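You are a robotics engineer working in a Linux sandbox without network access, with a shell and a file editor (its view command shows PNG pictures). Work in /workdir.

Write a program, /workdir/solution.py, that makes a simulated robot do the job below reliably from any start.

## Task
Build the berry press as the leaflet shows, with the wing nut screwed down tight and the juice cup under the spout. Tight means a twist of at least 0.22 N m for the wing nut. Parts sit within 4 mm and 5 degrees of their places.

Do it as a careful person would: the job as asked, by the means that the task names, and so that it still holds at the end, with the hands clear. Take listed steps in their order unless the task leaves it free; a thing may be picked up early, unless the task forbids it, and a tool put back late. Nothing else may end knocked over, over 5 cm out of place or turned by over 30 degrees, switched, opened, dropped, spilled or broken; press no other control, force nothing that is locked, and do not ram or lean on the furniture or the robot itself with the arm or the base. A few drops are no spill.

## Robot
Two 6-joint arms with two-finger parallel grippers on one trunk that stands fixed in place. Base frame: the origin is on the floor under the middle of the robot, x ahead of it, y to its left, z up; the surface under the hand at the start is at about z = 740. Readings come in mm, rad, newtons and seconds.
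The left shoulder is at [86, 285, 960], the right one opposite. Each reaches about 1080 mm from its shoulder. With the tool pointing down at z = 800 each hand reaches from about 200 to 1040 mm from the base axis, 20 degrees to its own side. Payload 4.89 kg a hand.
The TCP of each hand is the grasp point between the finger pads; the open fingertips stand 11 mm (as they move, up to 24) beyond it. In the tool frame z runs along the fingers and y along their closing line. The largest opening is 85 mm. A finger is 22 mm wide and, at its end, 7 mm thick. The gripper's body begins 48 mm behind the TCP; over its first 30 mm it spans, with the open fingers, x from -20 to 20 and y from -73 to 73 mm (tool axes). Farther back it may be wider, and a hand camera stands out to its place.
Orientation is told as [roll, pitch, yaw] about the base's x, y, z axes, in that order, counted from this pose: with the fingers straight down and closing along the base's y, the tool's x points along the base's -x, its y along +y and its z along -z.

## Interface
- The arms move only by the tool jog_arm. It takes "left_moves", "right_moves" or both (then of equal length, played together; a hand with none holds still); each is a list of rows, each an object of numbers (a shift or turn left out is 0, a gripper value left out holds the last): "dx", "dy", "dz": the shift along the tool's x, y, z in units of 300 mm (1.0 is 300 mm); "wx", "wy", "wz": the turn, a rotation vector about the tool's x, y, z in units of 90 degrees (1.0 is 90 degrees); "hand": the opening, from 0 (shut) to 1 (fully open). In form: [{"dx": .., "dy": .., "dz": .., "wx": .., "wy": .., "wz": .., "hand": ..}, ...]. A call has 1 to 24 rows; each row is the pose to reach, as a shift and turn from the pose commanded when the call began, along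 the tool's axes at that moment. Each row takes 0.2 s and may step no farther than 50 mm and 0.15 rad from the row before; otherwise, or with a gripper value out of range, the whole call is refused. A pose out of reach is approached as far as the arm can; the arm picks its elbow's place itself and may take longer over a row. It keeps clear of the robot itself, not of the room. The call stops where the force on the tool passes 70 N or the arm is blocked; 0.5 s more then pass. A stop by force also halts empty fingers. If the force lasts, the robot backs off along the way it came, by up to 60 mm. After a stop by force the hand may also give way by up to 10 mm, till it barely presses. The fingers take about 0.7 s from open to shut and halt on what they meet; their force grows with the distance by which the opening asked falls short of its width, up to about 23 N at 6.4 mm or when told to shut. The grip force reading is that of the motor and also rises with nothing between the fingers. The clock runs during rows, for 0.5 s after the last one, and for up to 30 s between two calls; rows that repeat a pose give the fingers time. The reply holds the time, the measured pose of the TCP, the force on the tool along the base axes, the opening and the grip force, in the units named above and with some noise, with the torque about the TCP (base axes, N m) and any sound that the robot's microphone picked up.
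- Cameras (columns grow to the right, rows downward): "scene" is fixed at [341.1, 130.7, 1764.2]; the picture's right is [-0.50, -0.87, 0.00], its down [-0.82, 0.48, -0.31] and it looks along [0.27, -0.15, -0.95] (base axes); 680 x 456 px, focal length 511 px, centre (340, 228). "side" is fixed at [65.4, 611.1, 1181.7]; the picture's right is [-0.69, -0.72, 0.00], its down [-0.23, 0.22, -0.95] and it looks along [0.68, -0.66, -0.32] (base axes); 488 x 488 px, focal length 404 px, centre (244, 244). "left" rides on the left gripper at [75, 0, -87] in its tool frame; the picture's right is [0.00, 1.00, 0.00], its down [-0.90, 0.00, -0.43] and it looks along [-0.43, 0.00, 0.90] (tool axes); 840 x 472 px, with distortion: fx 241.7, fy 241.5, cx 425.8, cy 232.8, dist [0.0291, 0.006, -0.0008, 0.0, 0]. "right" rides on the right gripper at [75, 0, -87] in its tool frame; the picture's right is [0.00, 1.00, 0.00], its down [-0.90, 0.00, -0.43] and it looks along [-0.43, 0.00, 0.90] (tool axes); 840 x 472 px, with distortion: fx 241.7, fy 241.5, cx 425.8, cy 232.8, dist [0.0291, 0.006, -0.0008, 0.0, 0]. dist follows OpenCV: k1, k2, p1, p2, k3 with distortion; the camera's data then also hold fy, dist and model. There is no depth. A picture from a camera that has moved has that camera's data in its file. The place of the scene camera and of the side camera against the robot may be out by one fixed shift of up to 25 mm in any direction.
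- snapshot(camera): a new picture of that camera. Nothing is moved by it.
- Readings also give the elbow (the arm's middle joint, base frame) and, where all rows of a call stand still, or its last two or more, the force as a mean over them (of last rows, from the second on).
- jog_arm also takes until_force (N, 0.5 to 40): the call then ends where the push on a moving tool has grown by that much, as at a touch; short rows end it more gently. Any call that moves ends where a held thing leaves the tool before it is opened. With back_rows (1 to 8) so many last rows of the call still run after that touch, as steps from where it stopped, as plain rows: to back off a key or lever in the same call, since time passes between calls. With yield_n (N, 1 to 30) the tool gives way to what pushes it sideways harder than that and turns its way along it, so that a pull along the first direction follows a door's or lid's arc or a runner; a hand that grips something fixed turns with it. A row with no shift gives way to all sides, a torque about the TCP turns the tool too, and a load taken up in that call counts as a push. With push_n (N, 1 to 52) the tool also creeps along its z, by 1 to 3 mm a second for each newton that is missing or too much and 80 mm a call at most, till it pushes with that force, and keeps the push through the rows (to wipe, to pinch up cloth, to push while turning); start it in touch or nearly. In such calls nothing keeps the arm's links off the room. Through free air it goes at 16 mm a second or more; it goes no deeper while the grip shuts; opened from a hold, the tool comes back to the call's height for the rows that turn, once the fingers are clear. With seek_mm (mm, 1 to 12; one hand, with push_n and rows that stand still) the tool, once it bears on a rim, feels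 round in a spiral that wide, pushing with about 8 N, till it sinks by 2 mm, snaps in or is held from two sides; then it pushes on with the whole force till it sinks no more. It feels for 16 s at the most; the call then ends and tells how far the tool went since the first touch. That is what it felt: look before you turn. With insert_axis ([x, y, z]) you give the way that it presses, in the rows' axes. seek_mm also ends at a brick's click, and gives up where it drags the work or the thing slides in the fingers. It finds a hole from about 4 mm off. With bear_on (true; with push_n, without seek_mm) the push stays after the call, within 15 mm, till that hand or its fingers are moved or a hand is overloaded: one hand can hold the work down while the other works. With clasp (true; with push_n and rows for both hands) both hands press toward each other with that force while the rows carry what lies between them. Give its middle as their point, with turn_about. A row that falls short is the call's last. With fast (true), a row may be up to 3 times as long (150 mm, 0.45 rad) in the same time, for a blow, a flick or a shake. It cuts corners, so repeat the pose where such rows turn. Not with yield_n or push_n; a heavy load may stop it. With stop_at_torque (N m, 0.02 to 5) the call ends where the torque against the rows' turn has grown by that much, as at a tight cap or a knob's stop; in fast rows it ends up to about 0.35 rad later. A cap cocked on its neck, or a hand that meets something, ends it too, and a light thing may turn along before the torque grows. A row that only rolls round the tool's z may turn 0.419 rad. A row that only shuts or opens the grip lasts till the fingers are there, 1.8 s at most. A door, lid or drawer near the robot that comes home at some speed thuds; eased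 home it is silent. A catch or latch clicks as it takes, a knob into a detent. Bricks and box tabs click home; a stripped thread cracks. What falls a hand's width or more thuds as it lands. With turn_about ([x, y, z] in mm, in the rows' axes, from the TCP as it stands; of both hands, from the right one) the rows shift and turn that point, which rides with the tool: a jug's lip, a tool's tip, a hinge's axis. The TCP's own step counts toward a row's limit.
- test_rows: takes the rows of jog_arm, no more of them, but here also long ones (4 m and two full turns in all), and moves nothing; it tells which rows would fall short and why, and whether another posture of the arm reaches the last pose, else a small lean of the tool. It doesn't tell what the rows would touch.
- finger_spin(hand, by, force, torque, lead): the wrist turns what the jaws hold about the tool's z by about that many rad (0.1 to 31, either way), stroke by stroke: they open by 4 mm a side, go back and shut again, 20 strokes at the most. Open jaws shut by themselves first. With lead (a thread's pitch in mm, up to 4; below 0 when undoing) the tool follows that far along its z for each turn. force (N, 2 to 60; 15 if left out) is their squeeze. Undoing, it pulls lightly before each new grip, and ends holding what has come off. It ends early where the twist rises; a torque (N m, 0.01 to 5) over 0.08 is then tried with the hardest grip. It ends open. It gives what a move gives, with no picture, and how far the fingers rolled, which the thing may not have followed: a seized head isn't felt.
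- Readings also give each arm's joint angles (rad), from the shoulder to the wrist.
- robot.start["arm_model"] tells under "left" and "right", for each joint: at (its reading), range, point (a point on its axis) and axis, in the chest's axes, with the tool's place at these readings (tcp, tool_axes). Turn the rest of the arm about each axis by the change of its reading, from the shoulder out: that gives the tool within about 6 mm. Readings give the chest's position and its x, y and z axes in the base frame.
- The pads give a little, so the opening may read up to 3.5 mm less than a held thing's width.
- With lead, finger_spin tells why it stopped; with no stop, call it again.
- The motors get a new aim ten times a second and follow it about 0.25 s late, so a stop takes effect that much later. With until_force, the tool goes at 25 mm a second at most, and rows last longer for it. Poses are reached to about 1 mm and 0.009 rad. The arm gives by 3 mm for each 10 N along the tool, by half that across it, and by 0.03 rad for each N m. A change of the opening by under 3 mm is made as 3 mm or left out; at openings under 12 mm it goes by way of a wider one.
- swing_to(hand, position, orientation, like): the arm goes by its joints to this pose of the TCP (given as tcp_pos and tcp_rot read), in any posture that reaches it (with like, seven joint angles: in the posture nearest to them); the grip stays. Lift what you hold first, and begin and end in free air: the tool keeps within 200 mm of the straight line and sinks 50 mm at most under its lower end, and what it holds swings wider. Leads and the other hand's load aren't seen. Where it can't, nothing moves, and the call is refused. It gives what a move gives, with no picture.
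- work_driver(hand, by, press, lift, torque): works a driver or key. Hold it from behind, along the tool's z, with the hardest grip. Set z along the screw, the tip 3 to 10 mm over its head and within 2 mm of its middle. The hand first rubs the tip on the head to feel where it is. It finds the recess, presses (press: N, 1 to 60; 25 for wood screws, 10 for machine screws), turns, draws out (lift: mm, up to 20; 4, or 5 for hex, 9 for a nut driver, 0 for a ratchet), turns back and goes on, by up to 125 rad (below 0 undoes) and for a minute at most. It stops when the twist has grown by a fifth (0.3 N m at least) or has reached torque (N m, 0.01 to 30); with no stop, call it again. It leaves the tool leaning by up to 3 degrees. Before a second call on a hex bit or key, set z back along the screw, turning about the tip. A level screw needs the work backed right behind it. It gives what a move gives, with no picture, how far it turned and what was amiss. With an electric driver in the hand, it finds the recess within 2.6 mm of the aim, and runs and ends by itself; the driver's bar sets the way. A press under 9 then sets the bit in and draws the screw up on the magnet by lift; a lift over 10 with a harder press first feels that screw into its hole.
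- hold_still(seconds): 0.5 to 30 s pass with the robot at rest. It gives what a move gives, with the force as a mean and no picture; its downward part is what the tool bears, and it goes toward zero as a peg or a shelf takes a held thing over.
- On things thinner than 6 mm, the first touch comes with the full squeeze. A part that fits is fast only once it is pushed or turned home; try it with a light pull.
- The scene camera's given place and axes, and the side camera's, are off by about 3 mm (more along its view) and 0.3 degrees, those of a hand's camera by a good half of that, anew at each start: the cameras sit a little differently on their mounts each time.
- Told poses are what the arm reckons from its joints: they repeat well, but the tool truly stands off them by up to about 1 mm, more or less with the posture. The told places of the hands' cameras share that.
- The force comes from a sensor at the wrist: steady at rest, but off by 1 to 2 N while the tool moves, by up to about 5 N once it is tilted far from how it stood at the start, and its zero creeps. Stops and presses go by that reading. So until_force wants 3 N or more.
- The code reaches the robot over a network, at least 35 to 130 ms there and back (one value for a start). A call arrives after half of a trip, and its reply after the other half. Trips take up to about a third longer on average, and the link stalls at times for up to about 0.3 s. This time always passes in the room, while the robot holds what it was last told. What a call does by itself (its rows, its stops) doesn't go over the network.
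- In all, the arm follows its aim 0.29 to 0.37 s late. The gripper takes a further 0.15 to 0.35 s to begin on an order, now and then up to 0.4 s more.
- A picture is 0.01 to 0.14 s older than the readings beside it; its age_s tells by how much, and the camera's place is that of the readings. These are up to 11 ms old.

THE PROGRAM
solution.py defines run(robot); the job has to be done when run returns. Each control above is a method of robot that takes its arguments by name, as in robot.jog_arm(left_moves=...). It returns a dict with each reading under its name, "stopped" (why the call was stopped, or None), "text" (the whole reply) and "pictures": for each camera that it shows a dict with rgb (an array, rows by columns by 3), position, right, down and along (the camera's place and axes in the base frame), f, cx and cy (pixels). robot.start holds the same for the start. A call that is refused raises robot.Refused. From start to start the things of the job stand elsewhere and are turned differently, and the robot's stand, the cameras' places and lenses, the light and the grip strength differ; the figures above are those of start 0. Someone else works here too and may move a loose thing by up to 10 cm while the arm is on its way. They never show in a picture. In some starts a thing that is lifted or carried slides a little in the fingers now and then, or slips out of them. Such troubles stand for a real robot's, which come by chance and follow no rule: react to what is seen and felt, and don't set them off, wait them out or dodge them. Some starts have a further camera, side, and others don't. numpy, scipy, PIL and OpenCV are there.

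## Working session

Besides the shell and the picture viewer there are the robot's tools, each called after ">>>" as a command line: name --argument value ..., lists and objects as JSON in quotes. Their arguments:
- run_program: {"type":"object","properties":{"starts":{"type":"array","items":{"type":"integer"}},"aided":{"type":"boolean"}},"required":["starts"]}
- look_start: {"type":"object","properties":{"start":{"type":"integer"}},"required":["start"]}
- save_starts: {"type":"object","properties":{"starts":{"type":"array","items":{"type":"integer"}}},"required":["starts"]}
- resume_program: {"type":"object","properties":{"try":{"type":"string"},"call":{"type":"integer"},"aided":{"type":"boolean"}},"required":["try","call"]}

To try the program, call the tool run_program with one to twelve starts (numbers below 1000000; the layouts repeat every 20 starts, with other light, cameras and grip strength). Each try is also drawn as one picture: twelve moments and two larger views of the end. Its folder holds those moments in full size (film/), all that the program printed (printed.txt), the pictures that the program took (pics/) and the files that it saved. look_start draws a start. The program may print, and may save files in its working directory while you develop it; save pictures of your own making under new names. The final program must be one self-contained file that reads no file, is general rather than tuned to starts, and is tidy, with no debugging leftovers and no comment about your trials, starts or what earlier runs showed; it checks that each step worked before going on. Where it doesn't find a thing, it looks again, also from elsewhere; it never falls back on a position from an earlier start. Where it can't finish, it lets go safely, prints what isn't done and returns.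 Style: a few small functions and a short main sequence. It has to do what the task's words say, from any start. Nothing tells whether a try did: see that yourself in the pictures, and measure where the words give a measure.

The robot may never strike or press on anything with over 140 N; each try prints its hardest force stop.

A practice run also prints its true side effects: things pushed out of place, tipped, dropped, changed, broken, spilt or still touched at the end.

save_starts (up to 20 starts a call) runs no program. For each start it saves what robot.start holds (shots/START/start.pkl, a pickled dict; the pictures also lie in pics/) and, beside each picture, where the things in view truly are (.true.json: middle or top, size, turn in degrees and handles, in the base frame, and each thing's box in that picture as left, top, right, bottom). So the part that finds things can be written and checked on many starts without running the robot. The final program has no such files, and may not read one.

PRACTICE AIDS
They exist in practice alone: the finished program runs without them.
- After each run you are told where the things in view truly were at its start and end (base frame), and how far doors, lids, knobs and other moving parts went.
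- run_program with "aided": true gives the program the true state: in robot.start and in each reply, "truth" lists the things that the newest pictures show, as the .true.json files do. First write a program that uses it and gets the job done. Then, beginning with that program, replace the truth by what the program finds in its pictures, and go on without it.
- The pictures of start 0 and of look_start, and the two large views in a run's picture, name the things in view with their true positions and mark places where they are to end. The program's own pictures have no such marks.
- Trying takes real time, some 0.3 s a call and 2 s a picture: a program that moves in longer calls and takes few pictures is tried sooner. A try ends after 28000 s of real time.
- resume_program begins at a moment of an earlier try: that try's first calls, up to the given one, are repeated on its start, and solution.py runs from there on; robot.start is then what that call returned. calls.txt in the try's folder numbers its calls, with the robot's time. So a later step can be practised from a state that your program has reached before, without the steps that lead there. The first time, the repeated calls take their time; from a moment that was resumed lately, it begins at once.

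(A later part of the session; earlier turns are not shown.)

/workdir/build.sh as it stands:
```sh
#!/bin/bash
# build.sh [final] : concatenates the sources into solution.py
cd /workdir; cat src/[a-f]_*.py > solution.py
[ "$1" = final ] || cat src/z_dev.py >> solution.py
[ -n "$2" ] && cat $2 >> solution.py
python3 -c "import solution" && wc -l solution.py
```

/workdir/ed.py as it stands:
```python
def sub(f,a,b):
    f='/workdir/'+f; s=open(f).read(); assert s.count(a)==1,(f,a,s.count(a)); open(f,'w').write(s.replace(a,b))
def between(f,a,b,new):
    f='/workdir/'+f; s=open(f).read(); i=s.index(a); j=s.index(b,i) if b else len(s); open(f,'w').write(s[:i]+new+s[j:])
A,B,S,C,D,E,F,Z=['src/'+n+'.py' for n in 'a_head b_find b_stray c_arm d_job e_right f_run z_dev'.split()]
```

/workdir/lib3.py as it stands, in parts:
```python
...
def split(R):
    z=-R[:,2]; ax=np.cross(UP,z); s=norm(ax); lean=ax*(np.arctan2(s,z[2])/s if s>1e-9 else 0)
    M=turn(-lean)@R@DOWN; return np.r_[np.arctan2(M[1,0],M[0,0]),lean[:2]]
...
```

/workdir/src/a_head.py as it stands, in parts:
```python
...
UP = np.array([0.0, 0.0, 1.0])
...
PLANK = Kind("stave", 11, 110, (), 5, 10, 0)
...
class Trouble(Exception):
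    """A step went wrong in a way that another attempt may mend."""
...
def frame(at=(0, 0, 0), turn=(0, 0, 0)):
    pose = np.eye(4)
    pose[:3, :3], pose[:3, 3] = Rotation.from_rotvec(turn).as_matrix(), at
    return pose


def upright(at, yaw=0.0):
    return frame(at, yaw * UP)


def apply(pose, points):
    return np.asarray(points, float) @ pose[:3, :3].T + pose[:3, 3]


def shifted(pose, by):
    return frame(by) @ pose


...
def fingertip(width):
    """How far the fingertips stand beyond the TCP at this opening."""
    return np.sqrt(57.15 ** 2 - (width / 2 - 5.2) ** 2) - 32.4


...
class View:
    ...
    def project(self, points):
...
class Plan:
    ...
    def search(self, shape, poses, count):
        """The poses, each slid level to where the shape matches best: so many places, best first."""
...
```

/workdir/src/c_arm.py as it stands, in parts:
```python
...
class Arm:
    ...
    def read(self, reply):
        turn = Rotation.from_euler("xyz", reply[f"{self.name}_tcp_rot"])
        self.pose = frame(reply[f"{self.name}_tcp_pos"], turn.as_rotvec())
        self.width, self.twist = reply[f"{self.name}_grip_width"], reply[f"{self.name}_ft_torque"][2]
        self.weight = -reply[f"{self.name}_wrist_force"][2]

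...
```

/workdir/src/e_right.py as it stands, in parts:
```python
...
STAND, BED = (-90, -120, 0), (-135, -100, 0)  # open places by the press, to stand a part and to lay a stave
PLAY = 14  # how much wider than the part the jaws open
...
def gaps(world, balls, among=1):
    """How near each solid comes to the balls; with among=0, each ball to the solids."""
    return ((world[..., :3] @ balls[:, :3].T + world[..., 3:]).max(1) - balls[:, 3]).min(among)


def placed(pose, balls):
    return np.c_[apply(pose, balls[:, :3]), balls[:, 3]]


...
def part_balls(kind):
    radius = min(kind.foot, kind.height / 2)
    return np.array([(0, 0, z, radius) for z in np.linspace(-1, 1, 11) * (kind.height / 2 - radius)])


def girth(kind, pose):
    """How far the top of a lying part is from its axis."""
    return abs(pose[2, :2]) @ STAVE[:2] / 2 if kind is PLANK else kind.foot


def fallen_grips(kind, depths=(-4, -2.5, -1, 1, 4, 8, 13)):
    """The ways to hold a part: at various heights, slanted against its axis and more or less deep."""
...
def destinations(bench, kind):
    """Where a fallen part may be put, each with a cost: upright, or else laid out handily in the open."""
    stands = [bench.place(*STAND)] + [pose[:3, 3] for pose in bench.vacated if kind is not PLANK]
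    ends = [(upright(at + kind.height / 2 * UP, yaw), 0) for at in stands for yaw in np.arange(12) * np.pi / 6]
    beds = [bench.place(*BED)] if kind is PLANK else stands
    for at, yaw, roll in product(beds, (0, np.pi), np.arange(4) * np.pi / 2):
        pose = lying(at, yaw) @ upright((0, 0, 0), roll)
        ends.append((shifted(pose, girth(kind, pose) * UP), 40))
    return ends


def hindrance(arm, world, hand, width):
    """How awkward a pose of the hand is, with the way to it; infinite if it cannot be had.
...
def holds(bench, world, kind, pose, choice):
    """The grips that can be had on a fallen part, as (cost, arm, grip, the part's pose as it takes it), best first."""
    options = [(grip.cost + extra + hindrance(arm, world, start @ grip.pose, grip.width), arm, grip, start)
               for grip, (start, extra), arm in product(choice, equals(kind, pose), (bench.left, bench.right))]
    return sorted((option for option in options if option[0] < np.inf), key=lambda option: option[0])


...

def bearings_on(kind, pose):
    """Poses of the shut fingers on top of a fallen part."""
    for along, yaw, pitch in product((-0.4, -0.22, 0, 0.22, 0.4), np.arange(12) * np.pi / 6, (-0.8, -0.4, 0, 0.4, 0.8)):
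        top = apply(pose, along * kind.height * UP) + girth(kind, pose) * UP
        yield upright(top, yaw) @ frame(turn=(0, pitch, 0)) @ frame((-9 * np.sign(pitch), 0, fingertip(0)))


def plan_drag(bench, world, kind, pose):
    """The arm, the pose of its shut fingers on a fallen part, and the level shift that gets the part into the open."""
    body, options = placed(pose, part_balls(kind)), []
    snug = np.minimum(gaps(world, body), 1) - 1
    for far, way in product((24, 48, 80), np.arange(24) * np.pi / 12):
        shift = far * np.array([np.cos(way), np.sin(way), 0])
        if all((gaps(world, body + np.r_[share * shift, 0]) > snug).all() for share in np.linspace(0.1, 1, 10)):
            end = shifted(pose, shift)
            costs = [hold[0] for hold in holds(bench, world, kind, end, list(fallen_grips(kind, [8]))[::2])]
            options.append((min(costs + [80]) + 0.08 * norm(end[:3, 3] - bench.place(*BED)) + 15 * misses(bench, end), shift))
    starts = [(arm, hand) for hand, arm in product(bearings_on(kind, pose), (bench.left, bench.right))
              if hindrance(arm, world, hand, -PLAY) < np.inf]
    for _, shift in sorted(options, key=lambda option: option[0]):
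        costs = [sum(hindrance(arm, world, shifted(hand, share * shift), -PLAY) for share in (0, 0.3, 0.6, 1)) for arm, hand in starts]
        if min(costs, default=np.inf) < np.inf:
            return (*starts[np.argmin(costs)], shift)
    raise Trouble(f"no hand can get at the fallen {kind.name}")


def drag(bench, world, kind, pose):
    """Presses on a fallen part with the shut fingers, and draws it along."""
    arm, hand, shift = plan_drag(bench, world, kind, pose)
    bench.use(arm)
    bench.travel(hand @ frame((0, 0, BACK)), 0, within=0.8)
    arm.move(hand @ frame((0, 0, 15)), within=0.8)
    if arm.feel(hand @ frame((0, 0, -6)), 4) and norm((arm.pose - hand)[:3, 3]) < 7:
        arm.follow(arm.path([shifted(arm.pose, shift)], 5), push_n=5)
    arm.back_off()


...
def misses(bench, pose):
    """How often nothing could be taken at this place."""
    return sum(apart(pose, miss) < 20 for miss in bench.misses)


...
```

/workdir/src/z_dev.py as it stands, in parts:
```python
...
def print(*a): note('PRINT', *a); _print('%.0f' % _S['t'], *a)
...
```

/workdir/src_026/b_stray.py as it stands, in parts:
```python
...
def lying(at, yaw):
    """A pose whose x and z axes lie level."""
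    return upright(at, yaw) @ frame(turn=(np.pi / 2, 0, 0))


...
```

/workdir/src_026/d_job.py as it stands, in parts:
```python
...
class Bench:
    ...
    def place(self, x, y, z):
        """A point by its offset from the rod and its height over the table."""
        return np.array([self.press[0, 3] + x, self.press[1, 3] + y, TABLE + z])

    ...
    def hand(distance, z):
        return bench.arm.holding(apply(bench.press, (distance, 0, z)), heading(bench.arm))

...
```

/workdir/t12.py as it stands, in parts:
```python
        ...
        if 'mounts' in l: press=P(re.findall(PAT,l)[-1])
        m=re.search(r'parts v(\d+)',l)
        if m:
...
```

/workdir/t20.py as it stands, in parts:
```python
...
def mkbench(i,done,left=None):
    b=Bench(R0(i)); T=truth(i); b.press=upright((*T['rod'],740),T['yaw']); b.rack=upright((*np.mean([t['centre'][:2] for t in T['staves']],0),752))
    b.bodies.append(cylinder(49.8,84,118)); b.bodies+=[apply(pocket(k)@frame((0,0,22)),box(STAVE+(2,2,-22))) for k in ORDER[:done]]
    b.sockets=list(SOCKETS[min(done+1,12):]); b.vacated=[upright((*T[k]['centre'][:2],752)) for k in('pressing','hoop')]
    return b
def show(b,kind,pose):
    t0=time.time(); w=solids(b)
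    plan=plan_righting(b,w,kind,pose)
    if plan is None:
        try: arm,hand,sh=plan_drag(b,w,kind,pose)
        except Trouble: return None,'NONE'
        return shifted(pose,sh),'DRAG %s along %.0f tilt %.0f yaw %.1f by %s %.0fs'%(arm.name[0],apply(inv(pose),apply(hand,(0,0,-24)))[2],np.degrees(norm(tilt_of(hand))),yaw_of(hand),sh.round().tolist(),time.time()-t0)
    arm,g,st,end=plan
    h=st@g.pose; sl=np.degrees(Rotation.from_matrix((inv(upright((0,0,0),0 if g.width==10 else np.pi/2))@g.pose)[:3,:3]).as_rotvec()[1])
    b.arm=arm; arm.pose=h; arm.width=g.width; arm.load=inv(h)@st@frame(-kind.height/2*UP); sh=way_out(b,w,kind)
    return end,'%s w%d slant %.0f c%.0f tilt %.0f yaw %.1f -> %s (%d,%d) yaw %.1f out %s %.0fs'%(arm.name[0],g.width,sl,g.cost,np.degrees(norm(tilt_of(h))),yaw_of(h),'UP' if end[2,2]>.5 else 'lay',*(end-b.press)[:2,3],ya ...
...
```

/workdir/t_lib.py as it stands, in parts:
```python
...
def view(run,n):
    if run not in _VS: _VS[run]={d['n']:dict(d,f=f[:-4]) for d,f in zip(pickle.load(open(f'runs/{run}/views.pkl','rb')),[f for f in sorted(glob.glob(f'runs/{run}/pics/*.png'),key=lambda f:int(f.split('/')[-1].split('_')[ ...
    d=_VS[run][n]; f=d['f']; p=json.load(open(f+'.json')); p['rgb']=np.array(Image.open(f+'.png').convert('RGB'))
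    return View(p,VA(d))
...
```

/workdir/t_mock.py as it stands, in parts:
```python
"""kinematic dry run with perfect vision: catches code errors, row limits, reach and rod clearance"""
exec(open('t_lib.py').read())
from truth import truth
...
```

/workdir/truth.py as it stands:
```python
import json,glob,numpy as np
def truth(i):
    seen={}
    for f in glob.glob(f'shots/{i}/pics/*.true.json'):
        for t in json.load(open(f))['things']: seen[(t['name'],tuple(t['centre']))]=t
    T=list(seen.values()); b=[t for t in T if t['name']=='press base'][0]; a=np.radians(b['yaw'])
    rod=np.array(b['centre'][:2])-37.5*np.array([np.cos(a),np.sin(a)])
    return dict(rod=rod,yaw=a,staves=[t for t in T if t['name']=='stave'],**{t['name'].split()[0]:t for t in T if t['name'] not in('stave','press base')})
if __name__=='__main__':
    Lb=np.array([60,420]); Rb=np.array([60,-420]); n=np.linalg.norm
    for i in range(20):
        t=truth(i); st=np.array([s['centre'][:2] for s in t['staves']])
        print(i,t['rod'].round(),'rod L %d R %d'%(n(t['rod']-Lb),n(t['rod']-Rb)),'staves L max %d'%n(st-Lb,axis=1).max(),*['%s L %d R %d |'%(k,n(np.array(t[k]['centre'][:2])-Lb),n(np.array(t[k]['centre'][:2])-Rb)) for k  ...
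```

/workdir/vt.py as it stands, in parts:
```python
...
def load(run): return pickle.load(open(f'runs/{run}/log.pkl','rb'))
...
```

```bash
cd /workdir; for s in 4 12 19 14; do echo == $s; grep -nE "again|no longer|jaws closed|DELIB" runs/027_start$s/notes.txt | grep -A7 "DELIB" | tail -22 | grep -vE "spac|cup" | cut -c1-140 | head -12; done; python3 - <<'E'
import pickle,numpy as np
for run,a,b,arm in(('027_start9',96,101,'right'),('027_start18',93,98,'left'),('027_start18',821,827,'left'),('027_start12',364,369,'right'),('027_start18',370,375,'left')):
    T=pickle.load(open(f'runs/{run}/trace.pkl','rb')); print(run)
    for k in range(a,b): r=T[k]; print('  ',k+1,r[arm+'_tcp_pos'],r[arm+'_wrist_force'],r[arm+'_grip_width'],(r['stopped'] or '')[:70])
E
```

```text
== 4
79: 216  402.5   again (v214 v216) [716.5 -291.1 752.0 y0.000 t0.000,0.000] 0.81 TRUE [877.0, -302.0, 766.0] t0
80: 220  408.1   again (v220) [716.6 -291.5 752.0 y0.000 t0.000,0.000] 0.83 TRUE [877.0, -302.0, 766.0] t0
93: 241  446.6   again (v239 v241) [879.8 -303.3 752.0 y-0.000 t0.000,0.000] 0.85 TRUE [877.0, -302.0, 766.0] t0
94: 244  451.1   again (v244) [879.5 -303.2 752.0 y-0.000 t0.000,0.000] 0.92 TRUE [877.0, -302.0, 766.0] t0
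96: 251  465.5   DELIBERATE DROP [761.6 -147.8 781.2 y-1.500 t0.920,0.597]
107: 272  502.4   again (v269 v272) [743.2 -131.0 752.0 y0.000 t0.000,0.000] 0.80 TRUE [740.0, -130.0, 766.0] t0
108: 275  506.9   again (v275) [743.2 -131.2 752.0 y-0.000 t0.000,0.000] 0.83 TRUE [740.0, -130.0, 766.0] t0
121: 296  544.1   again (v294 v296) [905.6 -402.8 740.0 y-0.001 t0.000,0.000] 0.85 
122: 299  548.8   again (v299) [905.8 -403.3 740.0 y-0.001 t0.000,0.000] 0.80 
137: 324  594.0   again (v322 v324) [713.9 -380.2 740.0 y0.168 t0.000,0.000] 0.75 
138: 327  598.7   again (v327) [714.2 -380.4 740.0 y0.153 t0.000,0.000] 0.72 
140: 332  610.6   DELIBERATE DROP [758.7 -121.7 782.2 y-1.113 t0.986,0.469]
== 12
23:  68  122.5   DELIBERATE DROP [834.1, 182.9, 959.2]
45: 135  248.1   DELIBERATE DROP [858.0, 210.8, 960.7]
70: 235  453.8   again (v232 v235) [978.9 -303.2 752.0 y0.000 t0.000,0.000] 0.92 TRUE [977.0, -302.0, 766.0] t0
71: 238  458.4   again (v238) [980.5 -303.5 752.0 y-0.000 t0.000,0.000] 0.79 TRUE [977.0, -302.0, 766.0] t0
85: 260  499.1   again (v258 v260) [912.4 -298.8 752.0 y0.000 t0.000,0.000] 0.81 TRUE [851.0, 107.0, 872.0] t0
86: 263  503.7   again (v263) [914.2 -298.6 752.0 y0.000 t0.000,0.000] 0.69 TRUE [851.0, 107.0, 872.0] t0
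100: 287  547.3   again (v285 v287) [755.6 -352.9 747.9 y0.000 t0.305,0.012] 0.86 TRUE [851.0, 107.0, 872.0] t0
101: 290  552.9   again (v290) [755.8 -351.7 748.1 y0.000 t0.318,0.006] 0.77 TRUE [851.0, 107.0, 872.0] t0
103: 295  564.9   DELIBERATE DROP [807.9 -183.8 785.9 y-0.466 t-1.098,0.444]
212: 531 1150.0   again (v529 v531) [991.5 -386.4 740.0 y-0.000 t0.000,0.000] 0.83 
213: 534 1154.8   again (v534) [993.2 -386.7 740.0 y-0.000 t0.000,0.000] 0.90 
341: 799 1786.1   again (v797 v799) [876.4 -357.6 740.0 y-0.114 t0.000,0.000] 0.75 
== 19
101: 260  482.2   again (v258 v260) [645.6 -301.9 740.0 y-0.000 t0.000,0.000] 0.94 TRUE [812.0, 196.0, 872.0] t0
102: 263  486.6   again (v263) [647.8 -301.5 740.0 y0.000 t0.000,0.000] 0.83 TRUE [812.0, 196.0, 872.0] t0
104: 268  498.4   DELIBERATE DROP [748.0 -50.6 786.8 y-1.769 t1.031,0.896]
179: 435  865.5   again (v431 v435) [725.2 79.8 740.0 y-0.000 t0.000,0.000] 0.77 TRUE [812.0, 196.0, 872.0] t0
180: 439  871.0   again (v439) [727.1 80.4 740.0 y-0.000 t0.000,0.000] 0.68 TRUE [812.0, 196.0, 872.0] t0
194: 465  912.9   again (v463 v465) [752.6 -182.0 752.0 y-0.000 t0.000,0.000] 0.93 
195: 468  917.5   again (v468) [754.0 -181.6 752.0 y-0.000 t0.000,0.000] 0.91 
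208: 489  953.6   again (v487 v489) [667.4 -58.0 752.0 y1.572 t0.000,0.000] 0.93 
209: 492  958.1   again (v492) [667.2 -56.4 752.0 y-2.875 t0.000,0.000] 0.78 
211: 498  972.4   DELIBERATE DROP [768.2 -17.4 785.4 y-1.129 t1.235,0.595]
224: 524 1022.5   PRINT Trouble: the wing nut is no longer where it was seen
233: 542 1055.7   PRINT Trouble: the wing nut is no longer where it was seen
== 14
90: 232  441.2   again (v232) [806.0 -330.8 752.0 y0.004 t0.000,0.000] 0.80 TRUE [806.0, -330.0, 766.0] t0
92: 237  453.6   DELIBERATE DROP [629.9 -194.0 781.5 y1.610 t-0.949,-0.043]
103: 256  487.2   again (v254 v256) [632.5 -208.7 752.0 y0.001 t0.000,0.000] 0.76 TRUE [633.0, -208.0, 766.0] t0
104: 259  491.9   again (v259) [632.8 -208.9 752.0 y0.001 t0.000,0.000] 0.78 TRUE [633.0, -208.0, 766.0] t0
117: 280  529.1   again (v278 v280) [629.8 -296.9 752.0 y0.001 t0.000,0.000] 0.91 
118: 283  534.4   again (v283) [630.5 -297.0 752.0 y-0.000 t0.000,0.000] 0.87 
130: 301  565.2   again (v299 v301) [629.7 -298.6 752.0 y0.003 t0.000,0.000] 0.90 
131: 304  570.0   again (v304) [630.1 -298.8 752.0 y0.000 t0.000,0.000] 0.87 
143: 322  601.6   again (v320 v322) [630.7 -300.0 752.0 y-0.033 t0.000,0.000] 0.85 
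--
160: 354  662.6   DELIBERATE DROP [665.6 -163.0 781.0 y1.342 t-0.923,0.202]
171: 373  698.3   again (v371 v373) [665.6 -168.7 752.0 y1.329 t0.000,0.000] 0.90 
027_start9
   97 [569.0, 316.1, 889.8] [0.4, -1.2, 0.5] 0.0 
   98 [567.8, 316.5, 826.3] [0.0, -0.4, 0.8] 0.0 
   99 [567.7, 316.4, 791.1] [-0.2, -0.1, 0.6] 0.0 
   100 [568.6, 315.9, 771.1] [-0.1, -0.6, 0.8] 0.0 
   101 [568.4, 316.2, 820.6] [0.2, -0.4, -0.4] 0.0 
027_start18
   94 [484.4, 381.6, 821.9] [-0.1, -0.2, -0.4] 0.0 
   95 [484.2, 381.5, 788.0] [-0.3, -0.2, -0.5] 0.0 
   96 [484.3, 381.1, 774.1] [-0.6, -0.5, -0.3] 0.0 stopped in row 5 (left hand): the force on the tool changed by as much
   97 [484.9, 301.3, 774.0] [0.4, 1.5, 5.2] 0.0 
   98 [484.2, 300.9, 822.7] [0.0, -0.4, -0.6] 0.0 
027_start18
   822 [637.5, 27.6, 841.6] [0.8, -0.8, 0.1] 0.0 
   823 [636.3, 27.4, 841.9] [0.9, -0.9, -0.1] 0.0 
   824 [635.8, 27.1, 805.9] [0.4, -0.5, 0.2] 0.0 
   825 [636.3, 26.9, 789.5] [0.4, -0.7, 1.4] 0.0 stopped in row 6 (left hand): the force on the tool changed by as much
   826 [580.3, 82.9, 764.3] [2.8, -1.5, 4.0] 0.0 
   827 [579.5, 83.7, 811.9] [1.2, -0.5, 0.2] 0.0 
027_start12
   365 [799.3, -214.8, 808.0] [0.8, -0.3, 0.3] 61.1 Traceback (most recent call last):
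  File "<stdin>", line 4, in <module>
KeyError: 'right_tcp_pos'
```

```bash
cd /workdir; for s in 4 12 19 14; do echo == $s; grep -E "wing|jaws" runs/027_start$s/notes.txt | grep -B1 -m1 -E "no longer|jaws closed" | sed -E 's/(pres|hoop|spac|wash|cup)\[[^]]*\] [0-9.]+//g' | cut -c1-160; done; cat > o.py <<'E'
exec(open('t_lib.py').read())
import re
ims=[]
for s in (4,12,19,14):
    L=open(f'runs/027_start{s}/notes.txt').read().split('\n')
    i=[k for k,l in enumerate(L) if 'wing nut is no longer' in l or 'jaws closed to 41' in l][0]
    P=[l for l in L[:i] if ' parts ' in l and 'wing[' in l][-1]
    n=int(re.search(r'parts v(\d+)',P).group(1)); at=np.array(re.search(r'wing\[(\S+) (\S+) (\S+)',P).groups(),float)
    vs=pickle.load(open(f'runs/027_start{s}/views.pkl','rb')); ns=[d['n'] for d in vs]; k=ns.index(n)
    for m in ns[k:k+2]:
        v=view(f'027_start{s}',m); c=v.project(at+(0,0,12)); h=45 if m==n else 80
        im=cv2.getRectSubPix(np.ascontiguousarray(v.lens['rgb'][...,::-1]),(2*h,2*h),tuple(map(float,c))); ims.append(cv2.resize(im,(270,270),interpolation=cv2.INTER_CUBIC))
cv2.imwrite('v/nuts.png',np.vstack([np.hstack(ims[0::2]),np.hstack(ims[1::2])]))
E
python3 o.py
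```

```text
== 4
 395  732.5   parts v395   wing[763.2 -108.3 744.8 y2.194 t-0.308,0.238] 0.73
 402  746.3   PRINT Trouble: the wing nut is no longer where it was seen
== 12
 831 1847.5   parts v831   wing[848.6 -160.3 752.0 y0.512 t0.000,0.000] 0.83
 833 1851.9   PRINT Trouble: the wing nut is no longer where it was seen
== 19
 522 1016.8   parts v522  wing[757.1 18.9 740.0 y2.349 t0.000,0.000] 0.89 
 524 1022.5   PRINT Trouble: the wing nut is no longer where it was seen
== 14
 371  693.3   parts v371  wing[665.1 -168.6 752.0 y1.333 t0.000,0.000] 1.02
 379  712.4   PRINT Trouble: the jaws closed to 41.3 mm instead of 25 mm
```

View /workdir/v/nuts.png

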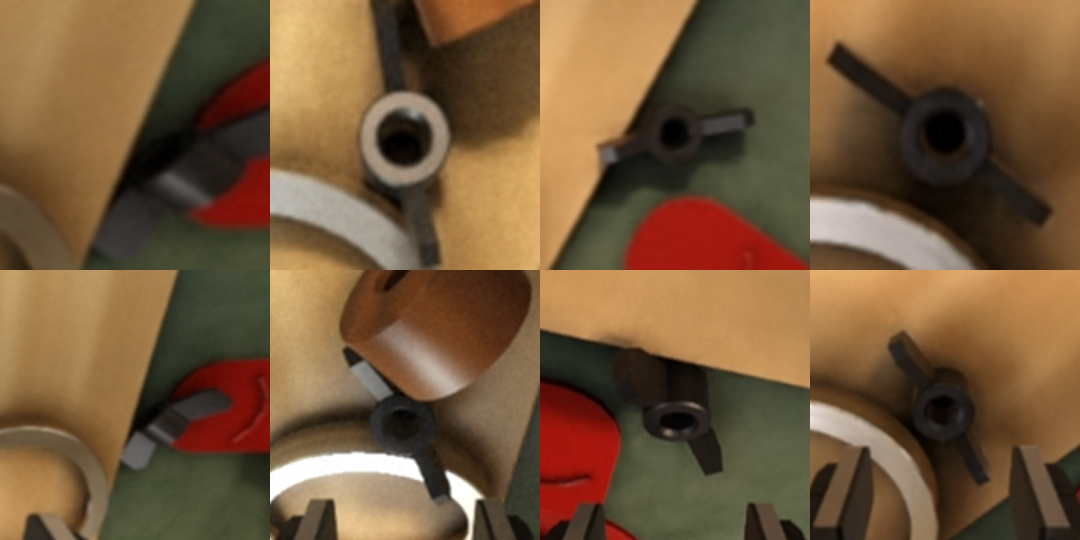

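```bash
cd /workdir; cat > o.py <<'E'
from ed import *
between(E,"def bearings_on(","def drag(",'''def bearings_on(kind, pose, along):
    """Poses of the shut fingers on top of a fallen part, so far along its axis."""
    top = apply(pose, along * UP) + girth(kind, pose) * UP
    for yaw, pitch in product(np.arange(12) * np.pi / 6, (-1, -0.75, -0.4, 0, 0.4, 0.75, 1)):
        yield upright(top, yaw) @ frame(turn=(0, pitch, 0)) @ frame((-9 * np.sign(pitch), 0, fingertip(0)))


def trail(kind, pose, along, shift):
    """The poses that a part runs through when a point of its axis is drawn along, and its far end trails."""
    for _ in range(8):
        point, lever = apply(pose, along * UP), (along + np.sign(along) * kind.height / 2) * pose[:3, 2]
        pose = upright(point + shift / 8, np.cross(lever, shift / 8)[2] / max(lever @ lever, 1)) @ shifted(pose, -point)
        yield pose


def plan_drag(bench, world, kind, pose):
    """The arm, the pose of its shut fingers on a fallen part, and the level shift that gets the part into the open."""
    balls, choice, options = part_balls(kind), list(fallen_grips(kind, [8]))[::3], []
    snug = np.minimum(gaps(world, placed(pose, balls)), 1) - 1.5
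    for along in np.multiply((-0.42, -0.25, 0, 0.25, 0.42) if kind is PLANK else [0], kind.height):
        starts = [(arm, hand) for hand, arm in product(bearings_on(kind, pose, along), (bench.left, bench.right))
                  if hindrance(arm, world, hand, -PLAY) < np.inf]
        for far, way in product((24, 48, 80) if starts else (), np.arange(18) * np.pi / 9):
            shift = far * np.array([np.cos(way), np.sin(way), 0])
            poses = list(trail(kind, pose, along, shift))
            if all((gaps(world, placed(passed, balls)) > snug).all() for passed in poses):
                cost = min([hold[0] for hold in holds(bench, world, kind, poses[-1], choice)] + [80])
                cost += 0.08 * norm(poses[-1][:3, 3] - bench.place(*BED)) + 15 * misses(bench, poses[-1])
                options.append((cost, shift, starts))
    for _, shift, starts in sorted(options, key=lambda option: option[0]):
        costs = [sum(hindrance(arm, world, shifted(hand, share * shift), -PLAY) for share in (0, 0.3, 0.6, 1)) for arm, hand in starts]
        if min(costs) < np.inf:
            return (*starts[np.argmin(costs)], shift)
    raise Trouble(f"no hand can get at the fallen {kind.name}")


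''')
sub(E,"product(beds, (0, np.pi), np.arange(4) * np.pi / 2)","product(beds, (0, np.pi if kind is PLANK else -np.pi / 2), np.arange(4) * np.pi / 2)")
sub('t20.py',"        return shifted(pose,sh),'DRAG","        b.misses.append(pose); al=apply(inv(pose),apply(hand,(9*np.sign(-hand[2,0].round(3)),0,-24.5)))[2].round(); al*=abs(al)>3\n        return list(trail(kind,pose,al,sh))[-1],'DRAG")
E
python3 o.py; ./build.sh; cat > t32.py <<'E'
exec(open('t20.py').read().split("if __name__=='__main__':\n    rng")[0])
for i,at,az in ((0,(748,287,757),-80+90),(10,(655,199,749),-129+90),(12,(900,177,749),-122+90),(16,(705,249,745),56+90),(16,(682,255,745),-2)):
  for done in (3,7,11):
    b=mkbench(i,done); az_=np.radians(az if i else -80); p=lying(at,az_+np.pi/2)
    for k in range(5):
        p0=p; p,txt=show(b,PLANK,p); print(*((i,done) if k==0 else ('   ',)),'(%d,%d)'%tuple((p0-b.press)[:2,3]),txt,flush=True)
        if p is None or p[2,2]>.5: break
E
grep STRAY runs/027_start{0,10,12,16}/notes.txt | cut -c1-90 | awk '{print $1,$5,$6,$7,$8}' | head -20; python3 t32.py | cut -c1-110
```

```text
1743 solution.py
runs/027_start0/notes.txt: <747.0 287.5 755.4 az-1.46
runs/027_start0/notes.txt: <747.2 286.9 755.2 az-1.46
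runs/027_start0/notes.txt: <746.9 287.6 756.0 az-1.46
runs/027_start10/notes.txt: <638.1 218.0 828.4 az-0.69
runs/027_start10/notes.txt: <639.6 218.6 828.3 az2.37
runs/027_start10/notes.txt: <654.8 197.5 750.7 az-0.67
runs/027_start12/notes.txt: <831.5 183.0 856.7 az0.97
runs/027_start12/notes.txt: <898.5 177.0 751.1 az2.09
runs/027_start12/notes.txt: <898.6 175.9 747.7 az-1.05
runs/027_start12/notes.txt: <898.4 176.4 748.1 az-1.05
runs/027_start16/notes.txt: <588.1 250.2 795.4 az0.84
runs/027_start16/notes.txt: <706.6 247.0 744.0 az2.54
runs/027_start16/notes.txt: <682.9 252.9 744.0 az2.52
runs/027_start16/notes.txt: <683.0 253.4 743.6 az2.53
0 3 (19,161) NONE
0 7 (19,161) DRAG l along -46 tilt 0 yaw 0.5 by [14.0, -79.0, 0.0] 3s
    (33,82) l w22 slant 60 c8 tilt 30 yaw -1.4 -> UP (-90,-120) yaw -1.6 out [10.0, 17.0, 30.0] 1s
0 11 (19,161) DRAG l along -20 tilt 23 yaw -1.0 by [14.0, -79.0, 0.0] 3s
    (33,82) l w22 slant 60 c2 tilt 30 yaw -1.4 -> UP (-90,-120) yaw -1.6 out [75.0, 0.0, 15.0] 1s
10 3 (54,47) l w22 slant -48 c18 tilt 42 yaw -0.7 -> UP (-90,-120) yaw -0.5 out [39.0, 22.0, 30.0] 1s
10 7 (54,47) l w22 slant -48 c18 tilt 42 yaw -0.7 -> UP (-90,-120) yaw -0.5 out [39.0, 22.0, 30.0] 1s
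10 11 (54,47) l w22 slant -48 c18 tilt 42 yaw -0.7 -> UP (-90,-120) yaw -0.5 out [39.0, 22.0, 30.0] 1s
12 3 (48,70) NONE
12 7 (48,70) DRAG l along -43 tilt 43 yaw 1.6 by [-80.0, 0.0, 0.0] 1s
    (-25,83) l w22 slant 54 c7 tilt 36 yaw -0.2 -> UP (-90,-120) yaw -2.1 out [39.0, 22.0, 30.0] 1s
12 11 (48,70) DRAG l along -43 tilt 43 yaw 1.6 by [75.0, 27.0, 0.0] 3s
    (97,78) l w22 slant -54 c7 tilt 36 yaw 1.9 -> UP (-90,-120) yaw -0.5 out [0.0, 0.0, 4.0] 1s
16 3 (58,83) DRAG l along -28 tilt 43 yaw 1.0 by [-4.0, -24.0, 0.0] 3s
    (59,65) DRAG l along -29 tilt 43 yaw 1.0 by [12.0, -21.0, 0.0] 3s
    (72,45) DRAG l along -41 tilt 23 yaw 0.0 by [12.0, -21.0, 0.0] 2s
    (85,25) DRAG l along -23 tilt 23 yaw 0.0 by [12.0, -21.0, 0.0] 3s
    (98,4) r w22 slant -84 c13 tilt 6 yaw -1.0 -> lay (-135,-100) yaw -1.6 out [10.0, 17.0, 15.0] 1s
16 7 (58,83) DRAG l along 39 tilt 23 yaw -1.0 by [-80.0, 0.0, 0.0] 3s
    (-14,97) l w22 slant 54 c19 tilt 36 yaw -0.3 -> UP (-90,-120) yaw -0.5 out [-10.0, 17.0, 30.0] 1s
16 11 (58,83) DRAG l along 27 tilt 43 yaw 1.0 by [-80.0, 0.0, 0.0] 3s
    (-16,93) l w22 slant 54 c14 tilt 36 yaw -0.2 -> UP (-90,-120) yaw -0.5 out [0.0, 20.0, 30.0] 1s
16 3 (35,89) l w22 slant -66 c17 tilt 24 yaw -0.0 -> lay (-135,-100) yaw -1.6 out [10.0, 17.0, 4.0] 1s
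    (-135,-100) l w22 slant -60 c15 tilt 30 yaw -1.6 -> UP (-90,-120) yaw -0.5 out [0.0, 0.0, 4.0] 2s
16 7 (35,89) l w22 slant -66 c17 tilt 24 yaw -0.0 -> lay (-135,-100) yaw -1.6 out [10.0, 17.0, 4.0] 1s
    (-135,-100) l w22 slant -60 c15 tilt 30 yaw -1.6 -> UP (-90,-120) yaw -0.5 out [0.0, 0.0, 4.0] 2s
16 11 (35,89) l w22 slant -66 c17 tilt 24 yaw -0.0 -> lay (-135,-100) yaw -1.6 out [10.0, 17.0, 4.0] 1s
    (-135,-100) l w22 slant -60 c15 tilt 30 yaw -1.6 -> UP (-90,-120) yaw -0.5 out [0.0, 0.0, 4.0] 2s
```

```bash
cd /workdir; grep STRAY runs/027_start{16,18}/notes.txt | cut -c1-100; cat > o.py <<'E'
from ed import *
between(E,"def bearings_on(","def drag(",'''def bearings_on(kind, pose):
    """Poses of the shut fingers on top of a fallen part."""
    spots = np.multiply((-0.42, -0.25, 0, 0.25, 0.42) if kind is PLANK else [0], kind.height)
    for along, yaw, pitch in product(spots, np.arange(12) * np.pi / 6, (-1, -0.75, -0.4, 0, 0.4, 0.75, 1)):
        top = apply(pose, along * UP) + girth(kind, pose) * UP
        yield upright(top, yaw) @ frame(turn=(0, pitch, 0)) @ frame((-9 * np.sign(pitch), 0, fingertip(0)))


def plan_drag(bench, world, kind, pose):
    """The arm, the pose of its shut fingers on a fallen part, and the level shift that gets the part into the open."""
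    body, choice, options = placed(pose, part_balls(kind)), list(fallen_grips(kind, [8]))[::2], []
    snug = np.minimum(gaps(world, body), 1) - 1.5
    for far, way in product((24, 48, 80), np.arange(24) * np.pi / 12):
        shift = far * np.array([np.cos(way), np.sin(way), 0])
        if all((gaps(world, body + np.r_[share * shift, 0]) > snug).all() for share in np.linspace(0.1, 1, 10)):
            end = shifted(pose, shift)
            cost = min([hold[0] for hold in holds(bench, world, kind, end, choice)] + [80])
            options.append((cost + 0.08 * norm(end[:3, 3] - bench.place(*BED)) + 15 * misses(bench, end), shift))
    starts = [(arm, hand) for hand, arm in product(bearings_on(kind, pose), (bench.left, bench.right))
              if hindrance(arm, world, hand, -PLAY) < np.inf]
    for _, shift in sorted(options, key=lambda option: option[0]):
        costs = [sum(hindrance(arm, world, shifted(hand, share * shift), -PLAY) for share in (0, 0.3, 0.6, 1))
                 for arm, hand in starts]
        if min(costs, default=np.inf) < np.inf:
            return (*starts[np.argmin(costs)], shift)
    raise Trouble(f"no hand can get at the fallen {kind.name}")


''')
sub('t20.py',"return list(trail(kind,pose,al,sh))[-1],'DRAG","return shifted(pose,sh),'DRAG")
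E
python3 o.py; ./build.sh; sed -i 's/(16,(682,255,745),-2)/(16,(682,255,745),145)/; s/in (3,7,11)/in (11,)/' t32.py;  python3 t32.py | cut -c1-110; python3 t_mock.py 0 12
```

```text
runs/027_start16/notes.txt:  91  141.5   STRAY <588.1 250.2 795.4 az0.84 el89.5 roll-123> 0.56 (v73 
runs/027_start16/notes.txt: 154  263.6   STRAY <706.6 247.0 744.0 az2.54 el2.5 roll-180> 0.64 (v136 
runs/027_start16/notes.txt: 184  333.3   STRAY <682.9 252.9 744.0 az2.52 el3.7 roll0> 0.54 (v166 v16
runs/027_start16/notes.txt: 206  388.3   STRAY <683.0 253.4 743.6 az2.53 el2.4 roll-180> 0.57 (v188 
runs/027_start18/notes.txt:  91  144.1   STRAY <518.7 353.8 744.0 az-0.67 el1.4 roll-0> 0.73 (v73 v7
runs/027_start18/notes.txt: 121  214.1   STRAY <520.1 279.9 744.9 az-0.67 el0.8 roll-1> 0.76 (v103 v
runs/027_start18/notes.txt: 165  308.5   STRAY <528.0 142.6 745.7 az-0.52 el0.4 roll1> 0.74 (v147 v1
1735 solution.py
0 11 (19,161) DRAG l along -20 tilt 23 yaw -1.6 by [21.0, -77.0, 0.0] 3s
    (40,84) l w22 slant -48 c11 tilt 42 yaw 1.7 -> UP (-90,-120) yaw -0.5 out [0.0, 45.0, 30.0] 1s
10 11 (54,47) l w22 slant -48 c18 tilt 42 yaw -0.7 -> UP (-90,-120) yaw -0.5 out [39.0, 22.0, 30.0] 1s
12 11 (48,70) DRAG l along -46 tilt 43 yaw 1.0 by [-77.0, 21.0, 0.0] 1s
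    (-28,91) l w22 slant 60 c15 tilt 30 yaw -0.6 -> UP (-90,-120) yaw -2.1 out [39.0, 22.0, 30.0] 1s
16 11 (58,83) DRAG l along 42 tilt 23 yaw -1.6 by [-46.0, 12.0, 0.0] 1s
    (12,95) DRAG l along 42 tilt 23 yaw -1.6 by [21.0, -12.0, 0.0] 1s
    (33,83) DRAG l along -0 tilt 43 yaw 1.0 by [42.0, -24.0, 0.0] 1s
    (74,59) DRAG l along 46 tilt 43 yaw 1.0 by [17.0, -17.0, 0.0] 1s
    (91,43) l w22 slant -78 c13 tilt 12 yaw -0.6 -> lay (-135,-100) yaw -1.6 out [0.0, 20.0, 15.0] 1s
16 11 (35,89) l w22 slant -42 c18 tilt 48 yaw 2.5 -> UP (-90,-120) yaw -0.5 out [-10.0, 17.0, 30.0] 1s
The press is built.
0 sim 834 calls 381 pics 107 cpu 2.1 (np.float64(12.5), "stack['washer', 202]")
The press is built.
12 sim 846 calls 383 pics 107 cpu 2.3 (np.float64(12.8), "stack['washer', 202]")
```

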